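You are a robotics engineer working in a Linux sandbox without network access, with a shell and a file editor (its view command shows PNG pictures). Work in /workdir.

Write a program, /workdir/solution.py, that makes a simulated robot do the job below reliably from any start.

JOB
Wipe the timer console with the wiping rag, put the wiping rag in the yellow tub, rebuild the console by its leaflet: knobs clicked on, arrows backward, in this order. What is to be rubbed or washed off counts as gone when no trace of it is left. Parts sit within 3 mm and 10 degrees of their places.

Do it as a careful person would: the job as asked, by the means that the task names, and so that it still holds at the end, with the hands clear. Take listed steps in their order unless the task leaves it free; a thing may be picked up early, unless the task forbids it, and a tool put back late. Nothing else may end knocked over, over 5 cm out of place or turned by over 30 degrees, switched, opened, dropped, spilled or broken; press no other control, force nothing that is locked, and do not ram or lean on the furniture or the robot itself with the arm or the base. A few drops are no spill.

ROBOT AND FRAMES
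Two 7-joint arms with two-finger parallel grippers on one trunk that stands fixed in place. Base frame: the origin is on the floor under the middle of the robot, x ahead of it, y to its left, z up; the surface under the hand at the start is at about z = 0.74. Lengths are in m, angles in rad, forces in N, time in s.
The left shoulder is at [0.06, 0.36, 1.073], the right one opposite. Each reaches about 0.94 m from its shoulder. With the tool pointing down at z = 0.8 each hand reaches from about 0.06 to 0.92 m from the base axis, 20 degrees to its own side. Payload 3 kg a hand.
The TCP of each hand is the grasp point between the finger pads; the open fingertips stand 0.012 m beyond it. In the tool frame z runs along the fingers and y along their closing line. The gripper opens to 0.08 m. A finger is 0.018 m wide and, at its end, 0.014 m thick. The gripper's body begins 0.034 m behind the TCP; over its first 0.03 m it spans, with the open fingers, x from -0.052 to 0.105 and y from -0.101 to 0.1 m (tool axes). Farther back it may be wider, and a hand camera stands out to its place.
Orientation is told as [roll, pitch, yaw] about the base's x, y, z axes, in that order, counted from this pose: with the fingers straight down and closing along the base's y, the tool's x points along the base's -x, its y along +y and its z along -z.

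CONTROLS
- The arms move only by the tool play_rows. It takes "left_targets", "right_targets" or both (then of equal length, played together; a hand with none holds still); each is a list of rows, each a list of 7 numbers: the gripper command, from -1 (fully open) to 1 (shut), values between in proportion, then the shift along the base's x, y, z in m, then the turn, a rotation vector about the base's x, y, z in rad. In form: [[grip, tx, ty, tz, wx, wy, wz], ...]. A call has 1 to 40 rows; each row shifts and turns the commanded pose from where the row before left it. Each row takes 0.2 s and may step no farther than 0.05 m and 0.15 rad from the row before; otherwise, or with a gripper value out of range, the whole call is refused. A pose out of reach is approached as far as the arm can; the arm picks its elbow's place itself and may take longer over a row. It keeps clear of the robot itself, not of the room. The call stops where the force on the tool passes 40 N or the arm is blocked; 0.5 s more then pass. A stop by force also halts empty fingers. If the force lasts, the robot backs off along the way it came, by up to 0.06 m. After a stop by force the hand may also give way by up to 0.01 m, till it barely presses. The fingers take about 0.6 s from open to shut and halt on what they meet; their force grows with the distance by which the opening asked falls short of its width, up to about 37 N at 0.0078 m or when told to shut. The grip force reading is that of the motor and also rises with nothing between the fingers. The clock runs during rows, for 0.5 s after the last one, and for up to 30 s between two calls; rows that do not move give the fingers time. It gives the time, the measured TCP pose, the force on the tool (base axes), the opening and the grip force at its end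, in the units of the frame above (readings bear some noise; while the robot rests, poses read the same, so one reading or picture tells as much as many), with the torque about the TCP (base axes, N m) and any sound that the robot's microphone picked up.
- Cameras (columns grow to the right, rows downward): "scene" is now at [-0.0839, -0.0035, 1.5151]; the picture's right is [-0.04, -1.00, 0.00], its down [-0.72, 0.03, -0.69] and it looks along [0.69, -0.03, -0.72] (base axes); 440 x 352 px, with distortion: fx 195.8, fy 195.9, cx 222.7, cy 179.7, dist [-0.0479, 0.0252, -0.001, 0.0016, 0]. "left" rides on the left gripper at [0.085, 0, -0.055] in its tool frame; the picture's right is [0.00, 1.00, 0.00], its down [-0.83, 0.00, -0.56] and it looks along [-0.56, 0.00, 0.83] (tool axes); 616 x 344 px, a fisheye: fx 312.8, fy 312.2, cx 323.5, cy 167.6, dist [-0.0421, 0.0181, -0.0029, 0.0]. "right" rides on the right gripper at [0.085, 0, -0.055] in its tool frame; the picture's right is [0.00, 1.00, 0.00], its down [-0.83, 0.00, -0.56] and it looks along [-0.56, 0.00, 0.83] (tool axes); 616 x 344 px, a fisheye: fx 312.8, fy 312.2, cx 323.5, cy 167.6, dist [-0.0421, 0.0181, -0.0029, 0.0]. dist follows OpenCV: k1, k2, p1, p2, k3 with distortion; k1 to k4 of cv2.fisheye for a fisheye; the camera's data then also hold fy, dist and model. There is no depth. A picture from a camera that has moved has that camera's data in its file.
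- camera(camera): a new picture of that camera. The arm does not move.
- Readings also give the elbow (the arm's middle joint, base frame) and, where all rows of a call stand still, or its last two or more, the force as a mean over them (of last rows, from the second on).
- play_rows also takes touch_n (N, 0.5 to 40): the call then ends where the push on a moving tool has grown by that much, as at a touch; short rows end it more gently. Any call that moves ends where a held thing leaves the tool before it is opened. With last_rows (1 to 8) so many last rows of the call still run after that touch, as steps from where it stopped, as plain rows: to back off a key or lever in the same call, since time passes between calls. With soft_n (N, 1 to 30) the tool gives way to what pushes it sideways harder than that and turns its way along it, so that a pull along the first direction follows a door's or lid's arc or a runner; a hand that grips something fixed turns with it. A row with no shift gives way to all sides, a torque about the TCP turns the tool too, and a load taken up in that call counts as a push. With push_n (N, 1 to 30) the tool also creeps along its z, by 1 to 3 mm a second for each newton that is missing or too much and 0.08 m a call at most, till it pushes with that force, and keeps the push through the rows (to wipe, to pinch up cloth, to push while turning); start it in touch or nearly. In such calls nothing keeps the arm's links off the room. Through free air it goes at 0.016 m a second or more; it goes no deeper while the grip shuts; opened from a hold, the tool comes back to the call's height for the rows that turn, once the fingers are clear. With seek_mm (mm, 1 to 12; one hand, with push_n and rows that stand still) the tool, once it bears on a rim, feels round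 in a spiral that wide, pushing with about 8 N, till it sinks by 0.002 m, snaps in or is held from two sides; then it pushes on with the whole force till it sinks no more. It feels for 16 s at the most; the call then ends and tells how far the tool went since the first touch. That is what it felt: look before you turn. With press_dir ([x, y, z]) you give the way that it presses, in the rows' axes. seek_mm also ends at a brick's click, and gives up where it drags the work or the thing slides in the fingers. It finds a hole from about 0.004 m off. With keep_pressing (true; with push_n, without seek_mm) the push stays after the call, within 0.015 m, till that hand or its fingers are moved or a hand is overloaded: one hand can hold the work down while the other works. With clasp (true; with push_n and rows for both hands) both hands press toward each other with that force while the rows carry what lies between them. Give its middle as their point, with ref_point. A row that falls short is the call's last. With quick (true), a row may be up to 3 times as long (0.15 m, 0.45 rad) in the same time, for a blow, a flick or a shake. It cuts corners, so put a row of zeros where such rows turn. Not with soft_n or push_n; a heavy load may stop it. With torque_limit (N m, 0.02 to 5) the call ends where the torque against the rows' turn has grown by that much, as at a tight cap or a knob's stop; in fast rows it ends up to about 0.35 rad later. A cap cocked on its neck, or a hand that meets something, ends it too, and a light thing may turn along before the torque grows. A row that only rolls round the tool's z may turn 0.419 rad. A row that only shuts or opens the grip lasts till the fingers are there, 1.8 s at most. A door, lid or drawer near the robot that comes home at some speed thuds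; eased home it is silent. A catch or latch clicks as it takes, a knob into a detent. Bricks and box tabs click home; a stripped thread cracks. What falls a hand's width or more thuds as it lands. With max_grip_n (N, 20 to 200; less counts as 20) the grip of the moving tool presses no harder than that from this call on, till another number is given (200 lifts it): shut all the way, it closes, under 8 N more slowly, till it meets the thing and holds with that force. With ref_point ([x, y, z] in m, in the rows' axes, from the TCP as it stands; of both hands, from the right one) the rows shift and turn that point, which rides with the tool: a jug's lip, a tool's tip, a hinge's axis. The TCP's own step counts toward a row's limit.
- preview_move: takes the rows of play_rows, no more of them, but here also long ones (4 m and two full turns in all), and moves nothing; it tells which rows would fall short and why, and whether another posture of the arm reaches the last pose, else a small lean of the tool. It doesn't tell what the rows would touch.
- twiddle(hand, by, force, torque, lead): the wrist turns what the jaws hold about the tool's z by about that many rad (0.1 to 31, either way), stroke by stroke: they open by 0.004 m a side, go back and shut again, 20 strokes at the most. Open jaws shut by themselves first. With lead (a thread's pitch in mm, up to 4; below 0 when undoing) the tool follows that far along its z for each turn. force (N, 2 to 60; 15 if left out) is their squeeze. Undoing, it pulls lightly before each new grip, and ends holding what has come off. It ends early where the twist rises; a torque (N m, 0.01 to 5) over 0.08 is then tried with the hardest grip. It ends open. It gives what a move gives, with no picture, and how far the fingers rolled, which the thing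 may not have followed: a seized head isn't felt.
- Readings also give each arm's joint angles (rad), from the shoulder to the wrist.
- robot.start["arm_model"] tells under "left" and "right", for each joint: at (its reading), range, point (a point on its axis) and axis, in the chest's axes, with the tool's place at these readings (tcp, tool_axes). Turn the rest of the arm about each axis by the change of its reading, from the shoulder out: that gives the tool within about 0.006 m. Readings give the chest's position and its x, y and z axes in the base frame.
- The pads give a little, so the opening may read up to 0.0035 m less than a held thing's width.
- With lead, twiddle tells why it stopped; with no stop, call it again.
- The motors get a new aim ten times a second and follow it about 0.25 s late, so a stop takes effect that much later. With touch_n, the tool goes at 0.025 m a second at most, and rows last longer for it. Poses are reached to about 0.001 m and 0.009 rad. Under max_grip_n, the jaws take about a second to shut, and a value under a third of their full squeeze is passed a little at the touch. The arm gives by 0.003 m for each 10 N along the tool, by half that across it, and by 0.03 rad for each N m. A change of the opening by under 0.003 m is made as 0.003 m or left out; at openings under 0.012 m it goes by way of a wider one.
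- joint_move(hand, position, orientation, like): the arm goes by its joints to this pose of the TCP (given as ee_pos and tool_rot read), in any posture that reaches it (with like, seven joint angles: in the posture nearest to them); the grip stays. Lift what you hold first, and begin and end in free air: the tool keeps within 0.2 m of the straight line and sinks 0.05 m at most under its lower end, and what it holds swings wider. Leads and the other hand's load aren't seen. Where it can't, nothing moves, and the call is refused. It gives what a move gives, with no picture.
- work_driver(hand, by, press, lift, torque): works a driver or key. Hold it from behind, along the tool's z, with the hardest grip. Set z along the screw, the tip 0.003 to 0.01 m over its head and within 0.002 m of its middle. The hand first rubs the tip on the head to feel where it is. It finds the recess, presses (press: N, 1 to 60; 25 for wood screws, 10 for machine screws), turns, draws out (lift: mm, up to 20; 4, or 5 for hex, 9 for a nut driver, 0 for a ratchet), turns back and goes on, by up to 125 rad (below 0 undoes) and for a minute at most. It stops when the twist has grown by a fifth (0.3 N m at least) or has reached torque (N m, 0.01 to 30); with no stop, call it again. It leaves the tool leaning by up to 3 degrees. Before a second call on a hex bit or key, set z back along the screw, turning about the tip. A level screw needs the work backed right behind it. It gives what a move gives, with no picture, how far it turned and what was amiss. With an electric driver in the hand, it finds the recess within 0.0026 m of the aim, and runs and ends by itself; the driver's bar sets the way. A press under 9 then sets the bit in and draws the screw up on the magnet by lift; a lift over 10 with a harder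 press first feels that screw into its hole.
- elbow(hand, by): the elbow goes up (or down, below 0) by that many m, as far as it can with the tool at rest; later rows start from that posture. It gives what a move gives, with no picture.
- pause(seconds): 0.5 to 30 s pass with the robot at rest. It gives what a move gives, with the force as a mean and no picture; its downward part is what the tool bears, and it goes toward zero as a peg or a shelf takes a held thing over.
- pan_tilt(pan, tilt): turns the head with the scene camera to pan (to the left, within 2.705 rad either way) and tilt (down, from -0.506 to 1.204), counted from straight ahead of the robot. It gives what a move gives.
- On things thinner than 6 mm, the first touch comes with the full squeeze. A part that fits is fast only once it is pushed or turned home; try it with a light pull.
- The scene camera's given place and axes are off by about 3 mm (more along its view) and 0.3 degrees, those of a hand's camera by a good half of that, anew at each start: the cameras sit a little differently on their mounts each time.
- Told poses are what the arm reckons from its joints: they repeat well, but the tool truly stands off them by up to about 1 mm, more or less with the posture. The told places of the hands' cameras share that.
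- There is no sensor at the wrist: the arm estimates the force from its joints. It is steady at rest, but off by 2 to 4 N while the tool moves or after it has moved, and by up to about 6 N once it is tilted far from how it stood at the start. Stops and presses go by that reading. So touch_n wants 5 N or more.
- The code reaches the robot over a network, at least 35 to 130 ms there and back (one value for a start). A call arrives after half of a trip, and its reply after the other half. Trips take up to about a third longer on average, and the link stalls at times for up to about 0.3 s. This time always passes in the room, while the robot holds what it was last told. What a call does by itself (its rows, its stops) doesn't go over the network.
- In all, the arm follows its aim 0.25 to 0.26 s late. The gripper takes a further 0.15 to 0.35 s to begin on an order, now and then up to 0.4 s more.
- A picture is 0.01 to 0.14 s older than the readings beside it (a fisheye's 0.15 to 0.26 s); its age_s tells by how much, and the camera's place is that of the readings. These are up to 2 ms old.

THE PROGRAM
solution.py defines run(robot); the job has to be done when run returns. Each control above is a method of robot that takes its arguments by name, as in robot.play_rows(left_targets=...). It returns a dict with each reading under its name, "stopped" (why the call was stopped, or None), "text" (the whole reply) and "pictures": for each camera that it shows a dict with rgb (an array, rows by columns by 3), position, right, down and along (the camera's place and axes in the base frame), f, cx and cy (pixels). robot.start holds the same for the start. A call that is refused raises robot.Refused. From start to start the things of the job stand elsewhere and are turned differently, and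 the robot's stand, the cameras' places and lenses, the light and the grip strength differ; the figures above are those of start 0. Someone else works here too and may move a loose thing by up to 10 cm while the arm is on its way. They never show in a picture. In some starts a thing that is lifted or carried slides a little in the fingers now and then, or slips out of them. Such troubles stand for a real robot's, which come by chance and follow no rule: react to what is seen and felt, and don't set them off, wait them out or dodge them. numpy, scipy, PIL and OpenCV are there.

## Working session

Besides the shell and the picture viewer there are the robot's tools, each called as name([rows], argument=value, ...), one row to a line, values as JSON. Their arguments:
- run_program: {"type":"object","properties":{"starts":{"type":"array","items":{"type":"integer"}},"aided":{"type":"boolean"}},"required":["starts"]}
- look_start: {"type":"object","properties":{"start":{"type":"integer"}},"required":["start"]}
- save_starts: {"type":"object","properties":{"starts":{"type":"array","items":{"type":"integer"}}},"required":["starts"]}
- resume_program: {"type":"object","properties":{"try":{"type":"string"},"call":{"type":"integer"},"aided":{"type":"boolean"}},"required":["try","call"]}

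Start 0 reads:
t: 0.0
left_ee_pos: [0.5304, 0.1064, 1.0554]
left_tool_rot: [0.002, 0.0, -0.002]
left_force: [0.0, 0.0, 0.0]
left_ft_torque: [0.0, 0.0, 0.0]
left_grip_width: 0.08
left_finger_force: 0.1
left_joint angles: [0.38, -0.023, 0.113, 2.138, 0.002, 1.026, 0.492]
left_elbow: [0.1259, 0.324, 1.3911]
right_ee_pos: [0.5249, -0.3322, 1.0303]
right_tool_rot: [0.0, 0.0, 0.0]
right_force: [0.0, 0.0, 0.0]
right_ft_torque: [0.0, 0.0, 0.0]
right_grip_width: 0.08
right_finger_force: 0.0
right_joint angles: [-0.005, -0.195, 0.063, 2.402, 0.016, 0.935, 0.047]
right_elbow: [0.08, -0.355, 1.3991]
chest position: [-0.0001, -0.0001, 1.0729]
chest axes: [[1.0, 0.0, 0.0], [0.0, 1.0, 0.0], [0.0, 0.0, 1.0]]
head pan, tilt: [-0.044, 0.81]
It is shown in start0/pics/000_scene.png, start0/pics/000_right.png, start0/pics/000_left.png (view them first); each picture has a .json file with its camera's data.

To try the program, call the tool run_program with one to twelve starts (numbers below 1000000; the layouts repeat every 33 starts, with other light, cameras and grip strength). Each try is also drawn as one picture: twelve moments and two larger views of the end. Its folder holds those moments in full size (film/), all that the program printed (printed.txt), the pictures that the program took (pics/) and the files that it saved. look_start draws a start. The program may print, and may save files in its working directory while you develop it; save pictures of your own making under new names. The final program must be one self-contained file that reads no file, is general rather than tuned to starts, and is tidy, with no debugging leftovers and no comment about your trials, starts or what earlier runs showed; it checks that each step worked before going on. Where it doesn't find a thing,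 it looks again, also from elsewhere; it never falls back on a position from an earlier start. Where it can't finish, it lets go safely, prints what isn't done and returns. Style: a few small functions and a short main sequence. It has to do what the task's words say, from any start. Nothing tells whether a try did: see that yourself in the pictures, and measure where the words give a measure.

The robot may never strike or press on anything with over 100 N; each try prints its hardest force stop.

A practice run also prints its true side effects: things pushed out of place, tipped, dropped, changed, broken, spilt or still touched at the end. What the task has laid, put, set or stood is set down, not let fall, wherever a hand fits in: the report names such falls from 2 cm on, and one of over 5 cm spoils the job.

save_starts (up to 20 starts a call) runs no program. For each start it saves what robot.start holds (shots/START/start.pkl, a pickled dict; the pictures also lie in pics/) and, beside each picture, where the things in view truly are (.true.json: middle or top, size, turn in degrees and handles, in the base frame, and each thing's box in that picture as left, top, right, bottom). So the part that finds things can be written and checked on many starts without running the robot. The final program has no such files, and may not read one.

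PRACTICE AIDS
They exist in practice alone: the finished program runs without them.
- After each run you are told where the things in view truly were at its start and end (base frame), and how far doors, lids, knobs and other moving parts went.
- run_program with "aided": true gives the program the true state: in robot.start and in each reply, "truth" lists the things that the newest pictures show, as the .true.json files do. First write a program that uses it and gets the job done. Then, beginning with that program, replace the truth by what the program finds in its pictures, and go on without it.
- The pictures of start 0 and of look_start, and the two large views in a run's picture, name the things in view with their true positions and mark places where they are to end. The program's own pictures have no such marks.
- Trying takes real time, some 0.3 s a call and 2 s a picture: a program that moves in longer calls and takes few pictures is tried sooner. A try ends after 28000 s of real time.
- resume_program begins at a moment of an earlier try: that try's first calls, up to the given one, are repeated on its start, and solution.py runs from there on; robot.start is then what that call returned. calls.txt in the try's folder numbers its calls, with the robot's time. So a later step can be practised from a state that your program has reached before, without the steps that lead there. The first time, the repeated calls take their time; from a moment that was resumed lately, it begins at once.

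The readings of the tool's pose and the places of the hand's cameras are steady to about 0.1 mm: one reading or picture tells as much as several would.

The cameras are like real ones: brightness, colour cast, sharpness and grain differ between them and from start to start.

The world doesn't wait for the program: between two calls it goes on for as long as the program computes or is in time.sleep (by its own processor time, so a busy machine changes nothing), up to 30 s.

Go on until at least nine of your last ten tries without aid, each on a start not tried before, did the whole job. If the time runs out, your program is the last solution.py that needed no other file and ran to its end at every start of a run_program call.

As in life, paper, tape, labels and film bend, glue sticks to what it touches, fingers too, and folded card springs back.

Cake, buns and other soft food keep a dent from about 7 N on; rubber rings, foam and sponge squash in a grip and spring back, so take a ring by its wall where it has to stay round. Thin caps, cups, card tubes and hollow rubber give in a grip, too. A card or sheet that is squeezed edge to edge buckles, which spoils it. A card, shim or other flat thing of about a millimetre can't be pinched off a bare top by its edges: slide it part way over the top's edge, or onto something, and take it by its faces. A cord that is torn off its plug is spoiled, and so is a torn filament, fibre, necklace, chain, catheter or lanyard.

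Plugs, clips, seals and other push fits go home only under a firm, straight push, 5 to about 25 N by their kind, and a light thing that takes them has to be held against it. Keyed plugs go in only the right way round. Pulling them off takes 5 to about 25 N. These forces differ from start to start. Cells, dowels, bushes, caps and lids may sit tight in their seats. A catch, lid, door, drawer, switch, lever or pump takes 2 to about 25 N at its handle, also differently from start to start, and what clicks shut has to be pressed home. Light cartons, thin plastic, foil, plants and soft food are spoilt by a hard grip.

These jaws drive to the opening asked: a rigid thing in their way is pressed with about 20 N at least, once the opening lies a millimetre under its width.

```bash
cd /workdir; ls -laR . | head -50; cat start0/pics/*.json; nproc; free -g; python3 -c "import cv2, scipy, numpy; print(cv2.__version__, scipy.__version__, numpy.__version__)"; pip list 2>/dev/null
```

```text
.:
total 16
drwxr-xr-x  4 agent agent 4096 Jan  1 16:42 .
drwxr-xr-x 22 root  root  4096 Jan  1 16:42 ..
drwxr-xr-x  2 agent agent 4096 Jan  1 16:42 pics
drwxr-xr-x  3 agent agent 4096 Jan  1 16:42 start0

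./pics:
total 8
drwxr-xr-x 2 agent agent 4096 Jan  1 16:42 .
drwxr-xr-x 4 agent agent 4096 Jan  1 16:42 ..

./start0:
total 12
drwxr-xr-x 3 agent agent 4096 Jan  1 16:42 .
drwxr-xr-x 4 agent agent 4096 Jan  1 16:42 ..
drwxr-xr-x 2 agent agent 4096 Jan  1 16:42 pics

./start0/pics:
total 872
drwxr-xr-x 2 agent agent   4096 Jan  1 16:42 .
drwxr-xr-x 3 agent agent   4096 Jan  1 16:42 ..
-rw-r--r-- 1 agent agent    269 Jan  1  1970 000_left.json
-rw-r--r-- 1 agent agent 316282 Jan  1  1970 000_left.png
-rw-r--r-- 1 agent agent    268 Jan  1  1970 000_right.json
-rw-r--r-- 1 agent agent 288825 Jan  1  1970 000_right.png
-rw-r--r-- 1 agent agent    278 Jan  1  1970 000_scene.json
-rw-r--r-- 1 agent agent 259078 Jan  1  1970 000_scene.png
{"position": [0.4449, 0.1067, 1.1104], "right": [0.0009, 1.0, 0.0008], "down": [0.8271, -0.0012, 0.5621], "along": [0.5621, 0.0002, -0.8271], "f": 312.8, "cx": 323.5, "cy": 167.6, "fy": 312.2, "dist": [-0.0421, 0.0181, -0.0029, 0.0], "model": "fisheye", "age_s": 0.185}{"position": [0.44, -0.332, 1.0855], "right": [-0.0007, 1.0, -0.001], "down": [0.8274, 0.0012, 0.5616], "along": [0.5616, -0.0005, -0.8274], "f": 312.8, "cx": 323.5, "cy": 167.6, "fy": 312.2, "dist": [-0.0421, 0.0181, -0.0029, 0.0], "model": "fisheye", "age_s": 0.171}{"position": [-0.0839, -0.0035, 1.5151], "right": [-0.0432, -0.9991, 0.0], "down": [-0.723, 0.0313, -0.6901], "along": [0.6895, -0.0298, -0.7237], "f": 195.8, "cx": 222.7, "cy": 179.7, "fy": 195.9, "dist": [-0.0479, 0.0252, -0.001, 0.0016, 0], "model": "radial", "age_s": 0.041}2
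               total        used        free      shared  buff/cache   available
Mem:               3           0           3           0           0           3
Swap:              0           0           0
4.12.0 1.16.1 2.3.5
```

View /workdir/start0/pics/000_scene.png

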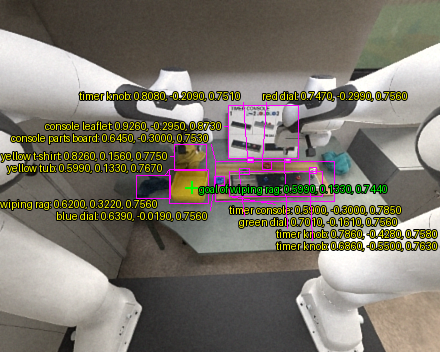

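View /workdir/start0/pics/000_right.png

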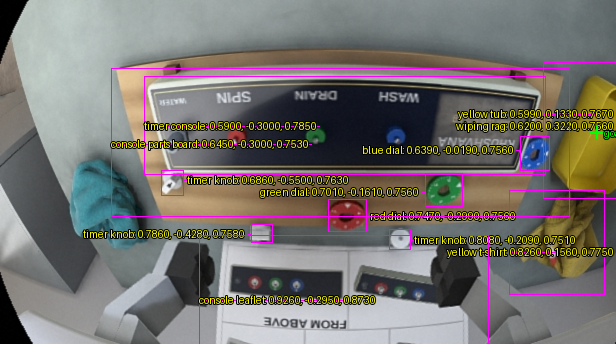

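View /workdir/start0/pics/000_left.png

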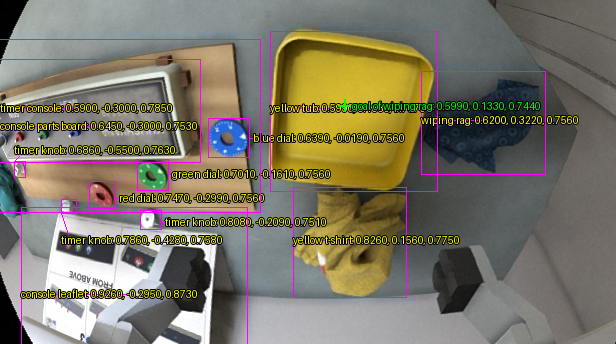

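save_starts(starts=[0,1,2,3,4,5,6,7,8,9,10,11,12,13,14,15,16,17,18,19])

```text
shots/0: start.pkl, pics/000_scene.true.json, pics/000_right.true.json, pics/000_left.true.json
shots/1: start.pkl, pics/000_scene.true.json, pics/000_right.true.json, pics/000_left.true.json
shots/2: start.pkl, pics/000_scene.true.json, pics/000_right.true.json, pics/000_left.true.json
shots/3: start.pkl, pics/000_scene.true.json, pics/000_right.true.json, pics/000_left.true.json
shots/4: start.pkl, pics/000_scene.true.json, pics/000_right.true.json, pics/000_left.true.json
shots/5: start.pkl, pics/000_scene.true.json, pics/000_right.true.json, pics/000_left.true.json
shots/6: start.pkl, pics/000_scene.true.json, pics/000_right.true.json, pics/000_left.true.json
shots/7: start.pkl, pics/000_scene.true.json, pics/000_right.true.json, pics/000_left.true.json
shots/8: start.pkl, pics/000_scene.true.json, pics/000_right.true.json, pics/000_left.true.json
shots/9: start.pkl, pics/000_scene.true.json, pics/000_right.true.json, pics/000_left.true.json
shots/10: start.pkl, pics/000_scene.true.json, pics/000_right.true.json, pics/000_left.true.json
shots/11: start.pkl, pics/000_scene.true.json, pics/000_right.true.json, pics/000_left.true.json
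shots/12: start.pkl, pics/000_scene.true.json, pics/000_right.true.json, pics/000_left.true.json
shots/13: start.pkl, pics/000_scene.true.json, pics/000_right.true.json, pics/000_left.true.json
shots/14: start.pkl, pics/000_scene.true.json, pics/000_right.true.json, pics/000_left.true.json
shots/15: start.pkl, pics/000_scene.true.json, pics/000_right.true.json, pics/000_left.true.json
shots/16: start.pkl, pics/000_scene.true.json, pics/000_right.true.json, pics/000_left.true.json
shots/17: start.pkl, pics/000_scene.true.json, pics/000_right.true.json, pics/000_left.true.json
shots/18: start.pkl, pics/000_scene.true.json, pics/000_right.true.json, pics/000_left.true.json
shots/19: start.pkl, pics/000_scene.true.json, pics/000_right.true.json, pics/000_left.true.json
```

look_start(start=1)

```text
t: 0.0
left_ee_pos: [0.6714, 0.1771, 1.1114]
left_tool_rot: [0.0, 0.002, 0.0]
left_force: [0.0, 0.0, 0.0]
left_ft_torque: [0.0, 0.0, 0.0]
left_grip_width: 0.0799
left_finger_force: 0.0
left_joint angles: [0.225, 0.257, 0.075, 1.627, -0.019, 1.26, 0.304]
left_elbow: [0.2139, 0.3182, 1.358]
right_ee_pos: [0.6401, -0.2671, 1.014]
right_tool_rot: [0.0, 0.0, 0.0]
right_force: [0.0, 0.0, 0.0]
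right_ft_torque: [0.0, 0.0, 0.0]
right_grip_width: 0.0799
right_finger_force: 0.0
right_joint angles: [0.101, 0.175, 0.059, 1.998, -0.012, 0.97, 0.168]
right_elbow: [0.1949, -0.3408, 1.37]
chest position: [0.0, -0.0002, 1.073]
chest axes: [[1.0, 0.0004, 0.0], [-0.0004, 1.0, 0.0], [0.0, 0.0, 1.0]]
head pan, tilt: [0.052, 0.812]
pictures: runs/002_start1/pics/000_scene.png, runs/002_start1/pics/000_right.png, runs/002_start1/pics/000_left.png
```

save_starts(starts=[20,21,22,23,24,25,26,27,28,29,30,31,32])

```text
shots/20: start.pkl, pics/000_scene.true.json, pics/000_right.true.json, pics/000_left.true.json
shots/21: start.pkl, pics/000_scene.true.json, pics/000_right.true.json, pics/000_left.true.json
shots/22: start.pkl, pics/000_scene.true.json, pics/000_right.true.json, pics/000_left.true.json
shots/23: start.pkl, pics/000_scene.true.json, pics/000_right.true.json, pics/000_left.true.json
shots/24: start.pkl, pics/000_scene.true.json, pics/000_right.true.json, pics/000_left.true.json
shots/25: start.pkl, pics/000_scene.true.json, pics/000_right.true.json, pics/000_left.true.json
shots/26: start.pkl, pics/000_scene.true.json, pics/000_right.true.json, pics/000_left.true.json
shots/27: start.pkl, pics/000_scene.true.json, pics/000_right.true.json, pics/000_left.true.json
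shots/28: start.pkl, pics/000_scene.true.json, pics/000_right.true.json, pics/000_left.true.json
shots/29: start.pkl, pics/000_scene.true.json, pics/000_right.true.json, pics/000_left.true.json
shots/30: start.pkl, pics/000_scene.true.json, pics/000_right.true.json, pics/000_left.true.json
shots/31: start.pkl, pics/000_scene.true.json, pics/000_right.true.json, pics/000_left.true.json
shots/32: start.pkl, pics/000_scene.true.json, pics/000_right.true.json, pics/000_left.true.json
```

```bash
cd /workdir; ls shots/0 shots/0/pics; cat shots/0/pics/000_scene.true.json; echo; cat shots/0/pics/000_right.true.json; python3 -c "
import pickle
d=pickle.load(open('shots/0/start.pkl','rb'))
for k,v in d.items():
    if k=='pictures':
        for c,p in v.items(): print(c,{a:(b if a!='rgb' else b.shape) for a,b in p.items()})
    else: print(k,repr(v))
"
```

```text
shots/0:
pics
start.pkl

shots/0/pics:
000_left.json
000_left.png
000_left.true.json
000_right.json
000_right.png
000_right.true.json
000_scene.json
000_scene.png
000_scene.true.json
{"time_s": 0.0, "things": [{"name": "wiping rag", "centre": [0.62, 0.322, 0.756], "corners": [[0.6, 0.254, 0.744], [0.648, 0.244, 0.748], [0.693, 0.375, 0.755], [0.546, 0.403, 0.761]], "top_z": 0.806, "own_corners": [[0.69, 0.297, 0.742], [0.693, 0.375, 0.755], [0.551, 0.344, 0.741], [0.644, 0.331, 0.76]], "lies_open": 0.23, "box": [136, 175, 170, 198]}, {"name": "timer console", "centre": [0.59, -0.3, 0.785], "size": [0.46, 0.12, 0.066], "yaw": -90.0, "tilt": 0, "foot_top_z": [0.752, 0.818], "box": [229, 171, 322, 196]}, {"name": "rag tub", "top": [0.599, 0.133, 0.744], "size": [0.164, 0.174], "yaw": -97.0}, {"name": "blue dial", "centre": [0.639, -0.019, 0.756], "size": [0.054, 0.054, 0.009], "yaw": 10.0, "tilt": 0, "foot_top_z": [0.752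, 0.761], "box": [214, 176, 224, 185]}, {"name": "green dial", "centre": [0.701, -0.161, 0.756], "size": [0.054, 0.054, 0.009], "yaw": 26.0, "tilt": 0, "foot_top_z": [0.752, 0.761], "box": [239, 168, 249, 174]}, {"name": "red dial", "centre": [0.747, -0.299, 0.756], "size": [0.054, 0.054, 0.009], "yaw": 89.0, "tilt": 0, "foot_top_z": [0.752, 0.761], "box": [262, 161, 271, 169]}, {"name": "timer knob", "centre": [0.808, -0.209, 0.751], "size": [0.032, 0.032, 0.022], "yaw": -178.0, "tilt": 122, "foot_top_z": [0.732, 0.77], "box": [247, 157, 253, 162]}, {"name": "timer knob", "centre": [0.786, -0.428, 0.758], "size": [0.032, 0.032, 0.022], "yaw": 9.0, "tilt": 33, "foot_top_z": [0.739, 0.777], "box": [284, 158, 290, 162]}, {"name": "timer knob", "centre": [0.686, -0.55, 0.763], "size": [0.032, 0.032, 0.022], "yaw": 41.0, "tilt": 0, "foot_top_z": [0.752, 0.774], "box": [309, 167, 316, 173]}, {"name": "yellow tub", "centre": [0.599, 0.133, 0.767], "size": [0.17, 0.18, 0.055], "yaw": -97.0, "tilt": 0, "foot_top_z": [0.74, 0.795], "box": [169, 169, 208, 203]}, {"name": "console parts board", "centre": [0.645, -0.3, 0.753], "size": [0.6, 0.26, 0.026], "yaw": -90.0, "tilt": 0, "foot_top_z": [0.74, 0.766], "box": [215, 161, 334, 201]}, {"name": "yellow t-shirt", "centre": [0.826, 0.156, 0.775], "corners": [[0.74, 0.098, 0.744], [0.873, 0.055, 0.75], [0.919, 0.196, 0.75], [0.744, 0.234, 0.748]], "top_z": 0.852, "own_corners": [[0.922, 0.17, 0.742], [0.835, 0.19, 0.742], [0.75, 0.223, 0.741], [0.865, 0.069, 0.741]], "lies_open": 0.22, "neck": [0.74, 0.106, 0.749], "box": [174, 144, 206, 170]}, {"name": "console leaflet", "centre": [0.926, -0.295, 0.873], "size": [0.42, 0.193, 0.265], "yaw": -92.0, "tilt": 0, "foot_top_z": [0.74, 1.005], "box": [228, 105, 298, 158]}]}
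{"time_s": 0.0, "things": [{"name": "wiping rag", "centre": [0.62, 0.322, 0.756], "corners": [[0.6, 0.254, 0.744], [0.648, 0.244, 0.748], [0.693, 0.375, 0.755], [0.546, 0.403, 0.761]], "top_z": 0.806, "own_corners": [[0.69, 0.297, 0.742], [0.693, 0.375, 0.755], [0.551, 0.344, 0.741], [0.644, 0.331, 0.76]], "lies_open": 0.23, "box": [625, 111, 667, 181]}, {"name": "timer console", "centre": [0.59, -0.3, 0.785], "size": [0.46, 0.12, 0.066], "yaw": -90.0, "tilt": 0, "foot_top_z": [0.752, 0.818], "box": [144, 76, 545, 174]}, {"name": "rag tub", "top": [0.599, 0.133, 0.744], "size": [0.164, 0.174], "yaw": -97.0}, {"name": "blue dial", "centre": [0.639, -0.019, 0.756], "size": [0.054, 0.054, 0.009], "yaw": 10.0, "tilt": 0, "foot_top_z": [0.752, 0.761], "box": [520, 136, 549, 170]}, {"name": "green dial", "centre": [0.701, -0.161, 0.756], "size": [0.054, 0.054, 0.009], "yaw": 26.0, "tilt": 0, "foot_top_z": [0.752, 0.761], "box": [425, 173, 462, 206]}, {"name": "red dial", "centre": [0.747, -0.299, 0.756], "size": [0.054, 0.054, 0.009], "yaw": 89.0, "tilt": 0, "foot_top_z": [0.752, 0.761], "box": [328, 199, 366, 231]}, {"name": "timer knob", "centre": [0.808, -0.209, 0.751], "size": [0.032, 0.032, 0.022], "yaw": -178.0, "tilt": 122, "foot_top_z": [0.732, 0.77], "box": [389, 229, 410, 249]}, {"name": "timer knob", "centre": [0.786, -0.428, 0.758], "size": [0.032, 0.032, 0.022], "yaw": 9.0, "tilt": 33, "foot_top_z": [0.739, 0.777], "box": [251, 224, 272, 242]}, {"name": "timer knob", "centre": [0.686, -0.55, 0.763], "size": [0.032, 0.032, 0.022], "yaw": 41.0, "tilt": 0, "foot_top_z": [0.752, 0.774], "box": [161, 170, 183, 195]}, {"name": "yellow tub", "centre": [0.599, 0.133, 0.767], "size": [0.17, 0.18, 0.055], "yaw": -97.0, "tilt": 0, "foot_top_z": [0.74, 0.795], "box": [543, 62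, 654, 198]}, {"name": "console parts board", "centre": [0.645, -0.3, 0.753], "size": [0.6, 0.26, 0.026], "yaw": -90.0, "tilt": 0, "foot_top_z": [0.74, 0.766], "box": [111, 68, 569, 216]}, {"name": "yellow t-shirt", "centre": [0.826, 0.156, 0.775], "corners": [[0.74, 0.098, 0.744], [0.873, 0.055, 0.75], [0.919, 0.196, 0.75], [0.744, 0.234, 0.748]], "top_z": 0.852, "own_corners": [[0.922, 0.17, 0.742], [0.835, 0.19, 0.742], [0.75, 0.223, 0.741], [0.865, 0.069, 0.741]], "lies_open": 0.22, "neck": [0.74, 0.106, 0.749], "box": [509, 190, 604, 294]}, {"name": "console leaflet", "centre": [0.926, -0.295, 0.873], "size": [0.42, 0.193, 0.265], "yaw": -92.0, "tilt": 0, "foot_top_z": [0.74, 1.005], "box": [199, 235, 488, 367]}]}stopped None
text 't: 0.0\nleft_ee_pos: [0.5304, 0.1064, 1.0554]\nleft_tool_rot: [0.002, 0.0, -0.002]\nleft_force: [0.0, 0.0, 0.0]\nleft_ft_torque: [0.0, 0.0, 0.0]\nleft_grip_width: 0.08\nleft_finger_force: 0.1\nleft_joint angles: [0.38, -0.023, 0.113, 2.138, 0.002, 1.026, 0.492]\nleft_elbow: [0.1259, 0.324, 1.3911]\nright_ee_pos: [0.5249, -0.3322, 1.0303]\nright_tool_rot: [0.0, 0.0, 0.0]\nright_force: [0.0, 0.0, 0.0]\nright_ft_torque: [0.0, 0.0, 0.0]\nright_grip_width: 0.08\nright_finger_force: 0.0\nright_joint angles: [-0.005, -0.195, 0.063, 2.402, 0.016, 0.935, 0.047]\nright_elbow: [0.08, -0.355, 1.3991]\nchest position: [-0.0001, -0.0001, 1.0729]\nchest axes: [[1.0, 0.0, 0.0], [0.0, 1.0, 0.0], [0.0, 0.0, 1.0]]\nhead pan, tilt: [-0.044, 0.81]'
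t 0.0
left_ee_pos [0.5304, 0.1064, 1.0554]
left_tool_rot [0.002, 0.0, -0.002]
left_force [0.0, 0.0, 0.0]
left_ft_torque [0.0, 0.0, 0.0]
left_grip_width 0.08
left_finger_force 0.1
left_joint angles [0.38, -0.023, 0.113, 2.138, 0.002, 1.026, 0.492]
left_elbow [0.1259, 0.324, 1.3911]
right_ee_pos [0.5249, -0.3322, 1.0303]
right_tool_rot [0.0, 0.0, 0.0]
right_force [0.0, 0.0, 0.0]
right_ft_torque [0.0, 0.0, 0.0]
right_grip_width 0.08
right_finger_force 0.0
right_joint angles [-0.005, -0.195, 0.063, 2.402, 0.016, 0.935, 0.047]
right_elbow [0.08, -0.355, 1.3991]
chest position [-0.0001, -0.0001, 1.0729]
chest axes [[1.0, 0.0, 0.0], [0.0, 1.0, 0.0], [0.0, 0.0, 1.0]]
head pan, tilt [-0.044, 0.81]
scene {'position': array([-0.0839, -0.0035,  1.5151]), 'right': array([-0.0432, -0.9991,  0.    ]), 'down': array([-0.723 ,  0.0313, -0.6901]), 'along': array([ 0.6895, -0.0298, -0.7237]), 'f': 195.8, 'cx': 222.7, 'cy': 179.7, 'fy': 195.9, 'dist': array([-0.0479,  0.0252, -0.001 ,  0.0016,  0.    ]), 'model': 'radial', 'age_s': 0.041, 'rgb': (352, 440, 3)}
right {'position': array([ 0.44  , -0.332 ,  1.0855]), 'right': array([-7.e-04,  1.e+00, -1.e-03]), 'down': array([0.8274, 0.0012, 0.5616]), 'along': array([ 5.616e-01, -5.000e-04, -8.274e-01]), 'f': 312.8, 'cx': 323.5, 'cy': 167.6, 'fy': 312.2, 'dist': array([-0.0421,  0.0181, -0.0029,  0.    ]), 'model': 'fisheye', 'age_s': 0.171, 'rgb': (344, 616, 3)}
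left {'position': array([0.4449, 0.1067, 1.1104]), 'right': array([9.e-04, 1.e+00, 8.e-04]), 'down': array([ 0.8271, -0.0012,  0.5621]), 'along': array([ 5.621e-01,  2.000e-04, -8.271e-01]), 'f': 312.8, 'cx': 323.5, 'cy': 167.6, 'fy': 312.2, 'dist': array([-0.0421,  0.0181, -0.0029,  0.    ]), 'model': 'fisheye', 'age_s': 0.185, 'rgb': (344, 616, 3)}
arm_model {'left': {'at': [0.37978, -0.02286, 0.11432, 2.1382, 0.00087, 1.02643, 0.49236], 'range': [[-2.86234, 2.86234], [-1.72788, 1.72788], [-2.86234, 2.86234], [0.10472, 3.03687], [-2.86234, 2.86234], [-0.57596, 3.12414], [-3.64774, 2.07694]], 'point': [[0.06, 0.36, 0.0], [0.06, 0.36, 0.0], [0.0533, 0.3627, 0.3159], [0.1259, 0.3236, 0.3178], [0.4529, 0.1479, 0.1894], [0.4529, 0.1479, 0.1894], [0.5304, 0.1064, 0.0824]], 'axis': [[0.0, 0.0, -1.0], [0.3707, 0.9288, 0.0], [0.0212, -0.0085, -0.9997], [0.4741, 0.8804, 0.0026], [-0.7537, 0.4043, 0.5181], [0.4737, 0.8807, 0.0018], [-0.0006, -0.0017, 1.0]], 'slides': [False, False, False, False, False, False, False], 'tcp': [0.5305, 0.1065, -0.0176], 'tool_axes': [[-1.0, 0.0012, -0.0006], [0.0012, 1.0, 0.0017], [0.0006, 0.0017, -1.0]]}, 'right': {'at': [-0.00436, -0.19495, 0.06283, 2.40122, 0.01518, 0.93497, 0.048], 'range': [[-2.86234, 2.86234], [-1.72788, 1.72788], [-2.86234, 2.86234], [0.10472, 3.03687], [-2.86234, 2.86234], [-0.57596, 3.12414], [-3.64774, 2.07694]], 'point': [[0.06, -0.36, 0.0], [0.06, -0.36, 0.0], [-0.0012, -0.3597, 0.31], [0.0796, -0.3549, 0.326], [0.4371, -0.3363, 0.1643], [0.4371, -0.3363, 0.1643], [0.525, -0.3321, 0.0573]], 'axis': [[0.0, 0.0, 1.0], [0.0044, 1.0, 0.0], [-0.1937, 0.0008, 0.9811], [-0.0573, 0.9983, -0.0122], [0.8036, 0.0389, -0.5938], [-0.0484, 0.9988, 0.0], [0.0, 0.0, -1.0]], 'slides': [False, False, False, False, False, False, False], 'tcp':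 [0.525, -0.3321, -0.0427], 'tool_axes': [[-1.0, -0.0004, 0.0], [-0.0004, 1.0, 0.0], [0.0, 0.0, -1.0]]}}
```

```bash
cd /workdir; mkdir -p tools v; cat > tools/truth.py <<'E'
import json,glob,sys
def truth(s):
    out=[];seen=set()
    for c in ['scene','right','left']:
        for t in json.load(open(f'/workdir/shots/{s}/pics/000_{c}.true.json'))['things']:
            key=(t['name'],tuple(t.get('centre',t.get('top'))))
            if key not in seen: seen.add(key); out.append(t)
    return out
if __name__=='__main__':
    for s in range(33):
        print('---',s)
        for t in truth(s):
            if t['name']=='rag tub': continue
            print('  ',t['name'],t.get('centre'),t.get('size',''),t.get('yaw',''),t.get('tilt',''),t.get('top_z',''),t.get('lies_open',''))
E
python3 tools/truth.py | head -150
```

```text
--- 0
   wiping rag [0.62, 0.322, 0.756]    0.806 0.23
   timer console [0.59, -0.3, 0.785] [0.46, 0.12, 0.066] -90.0 0  
   blue dial [0.639, -0.019, 0.756] [0.054, 0.054, 0.009] 10.0 0  
   green dial [0.701, -0.161, 0.756] [0.054, 0.054, 0.009] 26.0 0  
   red dial [0.747, -0.299, 0.756] [0.054, 0.054, 0.009] 89.0 0  
   timer knob [0.808, -0.209, 0.751] [0.032, 0.032, 0.022] -178.0 122  
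   timer knob [0.786, -0.428, 0.758] [0.032, 0.032, 0.022] 9.0 33  
   timer knob [0.686, -0.55, 0.763] [0.032, 0.032, 0.022] 41.0 0  
   yellow tub [0.599, 0.133, 0.767] [0.17, 0.18, 0.055] -97.0 0  
   console parts board [0.645, -0.3, 0.753] [0.6, 0.26, 0.026] -90.0 0  
   yellow t-shirt [0.826, 0.156, 0.775]    0.852 0.22
   console leaflet [0.926, -0.295, 0.873] [0.42, 0.193, 0.265] -92.0 0  
--- 1
   wiping rag [0.62, 0.422, 0.756]    0.806 0.23
   timer console [0.59, -0.2, 0.785] [0.46, 0.12, 0.066] -90.0 0  
   blue dial [0.751, -0.033, 0.756] [0.054, 0.054, 0.009] -167.0 0  
   green dial [0.757, 0.109, 0.754] [0.054, 0.054, 0.009] 71.0 21  
   red dial [0.707, -0.154, 0.756] [0.054, 0.054, 0.009] -91.0 0  
   timer knob [0.765, -0.126, 0.763] [0.032, 0.032, 0.022] -93.0 0  
   timer knob [0.774, -0.373, 0.763] [0.032, 0.032, 0.022] 171.0 0  
   timer knob [0.773, -0.463, 0.763] [0.032, 0.032, 0.022] -92.0 0  
   console parts board [0.645, -0.2, 0.753] [0.6, 0.26, 0.026] -90.0 0  
   console leaflet [0.929, -0.217, 0.873] [0.42, 0.193, 0.265] -92.0 0  
   yellow tub [0.601, 0.211, 0.767] [0.17, 0.18, 0.055] -94.0 0  
   yellow t-shirt [0.826, 0.256, 0.775]    0.852 0.22
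   teal t-shirt [0.739, -0.608, 0.769]    0.837 0.21
--- 2
   wiping rag [0.67, 0.372, 0.756]    0.806 0.23
   timer console [0.64, -0.25, 0.785] [0.46, 0.12, 0.066] -90.0 0  
   blue dial [0.755, -0.094, 0.756] [0.054, 0.054, 0.009] 28.0 0  
   green dial [0.795, 0.043, 0.756] [0.054, 0.054, 0.009] -123.0 0  
   red dial [0.781, -0.376, 0.756] [0.054, 0.054, 0.009] -41.0 0  
   timer knob [0.778, -0.204, 0.763] [0.032, 0.032, 0.022] 68.0 0  
   timer knob [0.835, -0.472, 0.758] [0.032, 0.032, 0.022] 61.0 38  
   timer knob [0.773, -0.49, 0.763] [0.032, 0.032, 0.022] -15.0 0  
   yellow tub [0.643, 0.17, 0.767] [0.17, 0.18, 0.055] -94.0 0  
   yellow t-shirt [0.876, 0.206, 0.775]    0.852 0.22
--- 3
   wiping rag [0.67, 0.472, 0.756]    0.806 0.23
   timer console [0.64, -0.15, 0.785] [0.46, 0.12, 0.066] -90.0 0  
   blue dial [0.772, 0.122, 0.756] [0.054, 0.054, 0.009] 145.0 0  
   green dial [0.878, 0.162, 0.744] [0.054, 0.054, 0.009] -164.0 0  
   red dial [0.819, -0.235, 0.756] [0.054, 0.054, 0.009] -60.0 0  
   timer knob [0.783, -0.082, 0.763] [0.032, 0.032, 0.022] -57.0 0  
   timer knob [0.837, -0.337, 0.758] [0.032, 0.032, 0.022] -121.0 31  
   timer knob [0.802, -0.436, 0.763] [0.032, 0.032, 0.022] -60.0 0  
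   console parts board [0.695, -0.15, 0.753] [0.6, 0.26, 0.026] -90.0 0  
   yellow tub [0.659, 0.265, 0.767] [0.17, 0.18, 0.055] -89.0 0  
   console leaflet [0.979, -0.146, 0.873] [0.42, 0.193, 0.265] -91.0 0  
   teal t-shirt [0.789, -0.558, 0.769]    0.837 0.21
   yellow t-shirt [0.876, 0.306, 0.775]    0.852 0.22
--- 4
   wiping rag [0.62, 0.322, 0.756]    0.806 0.23
   timer console [0.59, -0.3, 0.785] [0.46, 0.12, 0.066] -90.0 0  
   blue dial [0.77, -0.15, 0.756] [0.054, 0.054, 0.009] 165.0 0  
   green dial [0.757, -0.008, 0.756] [0.054, 0.054, 0.009] -1.0 0  
   red dial [0.761, -0.316, 0.756] [0.054, 0.054, 0.009] 147.0 0  
   timer knob [0.698, -0.231, 0.763] [0.032, 0.032, 0.022] -151.0 0  
   timer knob [0.715, -0.44, 0.763] [0.032, 0.032, 0.022] 178.0 0  
   timer knob [0.636, -0.578, 0.763] [0.032, 0.032, 0.022] -12.0 0  
   yellow tub [0.602, 0.129, 0.767] [0.17, 0.18, 0.055] -107.0 0  
   console parts board [0.645, -0.3, 0.753] [0.6, 0.26, 0.026] -90.0 0  
   yellow t-shirt [0.826, 0.156, 0.775]    0.852 0.22
--- 5
   wiping rag [0.62, 0.422, 0.756]    0.806 0.23
   timer console [0.59, -0.2, 0.785] [0.46, 0.12, 0.066] -90.0 0  
   blue dial [0.723, -0.05, 0.756] [0.054, 0.054, 0.009] -55.0 0  
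   green dial [0.673, 0.076, 0.756] [0.054, 0.054, 0.009] 178.0 0  
   red dial [0.763, 0.056, 0.756] [0.054, 0.054, 0.009] 37.0 0  
   timer knob [0.786, -0.173, 0.758] [0.032, 0.032, 0.022] -173.0 33  
   timer knob [0.706, -0.367, 0.763] [0.032, 0.032, 0.022] -170.0 0  
   timer knob [0.786, -0.491, 0.758] [0.032, 0.032, 0.022] -103.0 36  
   yellow tub [0.598, 0.224, 0.767] [0.17, 0.18, 0.055] -92.0 0  
   console parts board [0.645, -0.2, 0.753] [0.6, 0.26, 0.026] -90.0 0  
   yellow t-shirt [0.826, 0.256, 0.775]    0.852 0.22
--- 6
   wiping rag [0.62, 0.422, 0.756]    0.806 0.23
   timer console [0.59, -0.2, 0.785] [0.46, 0.12, 0.066] -90.0 0  
   blue dial [0.706, -0.117, 0.756] [0.054, 0.054, 0.009] -115.0 0  
   green dial [0.763, -0.015, 0.756] [0.054, 0.054, 0.009] -70.0 0  
   red dial [0.723, -0.219, 0.756] [0.054, 0.054, 0.009] 20.0 0  
   timer knob [0.786, -0.13, 0.758] [0.032, 0.032, 0.022] 37.0 33  
   timer knob [0.785, -0.381, 0.758] [0.032, 0.032, 0.022] 77.0 39  
   timer knob [0.753, -0.494, 0.763] [0.032, 0.032, 0.022] 87.0 0  
   yellow tub [0.591, 0.21, 0.767] [0.17, 0.18, 0.055] -94.0 0  
   console parts board [0.645, -0.2, 0.753] [0.6, 0.26, 0.026] -90.0 0  
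   yellow t-shirt [0.826, 0.256, 0.775]    0.852 0.22
   teal t-shirt [0.739, -0.608, 0.769]    0.837 0.21
--- 7
   wiping rag [0.67, 0.472, 0.756]    0.806 0.23
   timer console [0.64, -0.15, 0.785] [0.46, 0.12, 0.066] -90.0 0  
   blue dial [0.773, 0.0, 0.756] [0.054, 0.054, 0.009] -55.0 0  
   green dial [0.852, 0.176, 0.744] [0.054, 0.054, 0.009] -93.0 0  
   red dial [0.756, -0.299, 0.756] [0.054, 0.054, 0.009] 171.0 0  
   timer knob [0.807, -0.081, 0.763] [0.032, 0.032, 0.022] -116.0 0  
   timer knob [0.79, -0.385, 0.763] [0.032, 0.032, 0.022] -138.0 0  
   timer knob [0.805, -0.447, 0.763] [0.032, 0.032, 0.022] -8.0 0  
   yellow tub [0.642, 0.276, 0.767] [0.17, 0.18, 0.055] -91.0 0  
   console parts board [0.695, -0.15, 0.753] [0.6, 0.26, 0.026] -90.0 0  
--- 8
   wiping rag [0.62, 0.422, 0.756]    0.806 0.23
   timer console [0.59, -0.2, 0.785] [0.46, 0.12, 0.066] -90.0 0  
   blue dial [0.779, -0.049, 0.755] [0.054, 0.054, 0.009] 98.0 25  
   green dial [0.774, 0.089, 0.756] [0.054, 0.054, 0.009] -75.0 0  
   red dial [0.763, -0.293, 0.756] [0.054, 0.054, 0.009] 48.0 0  
   timer knob [0.765, -0.121, 0.763] [0.032, 0.032, 0.022] 90.0 0  
   timer knob [0.787, -0.406, 0.758] [0.032, 0.032, 0.022] -55.0 33  
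   timer knob [0.657, -0.491, 0.763] [0.032, 0.032, 0.022] 127.0 0  
   yellow tub [0.598, 0.222, 0.767] [0.17, 0.18, 0.055] -95.0 0  
   console parts board [0.645, -0.2, 0.753] [0.6, 0.26, 0.026] -90.0 0  
   yellow t-shirt [0.826, 0.256, 0.775]    0.852 0.22
--- 9
   wiping rag [0.67, 0.472, 0.756]    0.806 0.23
   timer console [0.64, -0.15, 0.785] [0.46, 0.12, 0.066] -90.0 0  
   blue dial [0.806, 0.011, 0.756] [0.054, 0.054, 0.009] 44.0 0  
   green dial [0.807, 0.117, 0.756] [0.054, 0.054, 0.009] -55.0 0  
   red dial [0.693, -0.431, 0.756] [0.054, 0.054, 0.009] 58.0 0  
   timer knob [0.808, -0.07, 0.763] [0.032, 0.032, 0.022] -55.0 0  
   timer knob [0.749, -0.306, 0.763] [0.032, 0.032, 0.022] 148.0 0  
   timer knob [0.824, -0.436, 0.763] [0.032, 0.032, 0.022] -44.0 0  
   yellow tub [0.652, 0.264, 0.767] [0.17, 0.18, 0.055] -87.0 0  
--- 10
   wiping rag [0.72, 0.372, 0.756]    0.806 0.23
   timer console [0.69, -0.25, 0.785] [0.46, 0.12, 0.066] -90.0 0  
   blue dial [0.86, -0.11, 0.756] [0.054, 0.054, 0.009] -88.0 0  
   green dial [0.873, 0.052, 0.754] [0.054, 0.054, 0.009] -153.0 22  
   red dial [0.825, -0.283, 0.756] [0.054, 0.054, 0.009] -66.0 0  
   timer knob [0.793, -0.187, 0.763] [0.032, 0.032, 0.022] 83.0 0  
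   timer knob [0.842, -0.425, 0.763] [0.032, 0.032, 0.022] 177.0 0  
   timer knob [0.793, -0.488, 0.763] [0.032, 0.032, 0.022] 20.0 0  
   yellow tub [0.705, 0.176, 0.767] [0.17, 0.18, 0.055] -79.0 0  
   console parts board [0.745, -0.25, 0.753] [0.6, 0.26, 0.026] -90.0 0  
   yellow t-shirt [0.926, 0.206, 0.775]    0.852 0.22
--- 11
   wiping rag [0.62, 0.372, 0.756]    0.806 0.23
   timer console [0.59, -0.25, 0.785] [0.46, 0.12, 0.066] -90.0 0  
   blue dial [0.761, -0.109, 0.756] [0.054, 0.054, 0.009] 72.0 0  
   green dial [0.715, -0.017, 0.756] [0.054, 0.054, 0.009] 37.0 0  
   red dial [0.723, -0.325, 0.756] [0.054, 0.054, 0.009] -70.0 0  
   timer knob [0.699, -0.217, 0.763] [0.032, 0.032, 0.022] -124.0 0  
   timer knob [0.69, -0.431, 0.763] [0.032, 0.032, 0.022] 10.0 0  
   timer knob [0.747, -0.522, 0.763] [0.032, 0.032, 0.022] -103.0 0  
   yellow tub [0.592, 0.155, 0.767] [0.17, 0.18, 0.055] -90.0 0  
   console parts board [0.645, -0.25, 0.753] [0.6, 0.26, 0.026] -90.0 0  
   yellow t-shirt [0.826, 0.206, 0.775]    0.852 0.22
   console leaflet [0.915, -0.269, 0.873] [0.42, 0.193, 0.265] -89.0 0  
   teal t-shirt [0.739, -0.658, 0.769]    0.837 0.21
--- 12
   wiping rag [0.62, 0.322, 0.756]    0.806 0.23
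```

```bash
cd /workdir; cat > tools/mont.py <<'E'
import sys,cv2,numpy as np
def mont(ims,cols,out,scale=1.0,labels=None):
    ims=[cv2.imread(i) if isinstance(i,str) else i for i in ims]
    ims=[cv2.resize(i,None,fx=scale,fy=scale,interpolation=cv2.INTER_CUBIC if scale>1 else cv2.INTER_AREA) for i in ims]
    ims=[i if i.ndim==3 else cv2.cvtColor(i,cv2.COLOR_GRAY2BGR) for i in ims]
    h=max(i.shape[0] for i in ims);w=max(i.shape[1] for i in ims)
    rows=(len(ims)+cols-1)//cols
    M=np.zeros((rows*h,cols*w,3),np.uint8)
    for k,i in enumerate(ims):
        r,c=divmod(k,cols);M[r*h:r*h+i.shape[0],c*w:c*w+i.shape[1]]=i
        if labels: cv2.putText(M,str(labels[k]),(c*w+3,r*h+14),0,0.5,(0,255,255),1)
    cv2.imwrite(out,M)
if __name__=='__main__':
    mont(sys.argv[4:],int(sys.argv[2]),sys.argv[1],float(sys.argv[3]),[a.split('/')[-1] for a in sys.argv[4:]])
E
python3 - <<'E'
import sys; sys.path.insert(0,'tools')
from mont import *
mont([f'shots/{s}/pics/000_right.png' for s in range(12)],3,'v/r0.png',1,list(range(12)))
mont([cv2.imread(f'shots/{s}/pics/000_scene.png')[80:240,80:380] for s in range(12)],3,'v/s0.png',2,list(range(12)))
E
```

```text
(no output)
```

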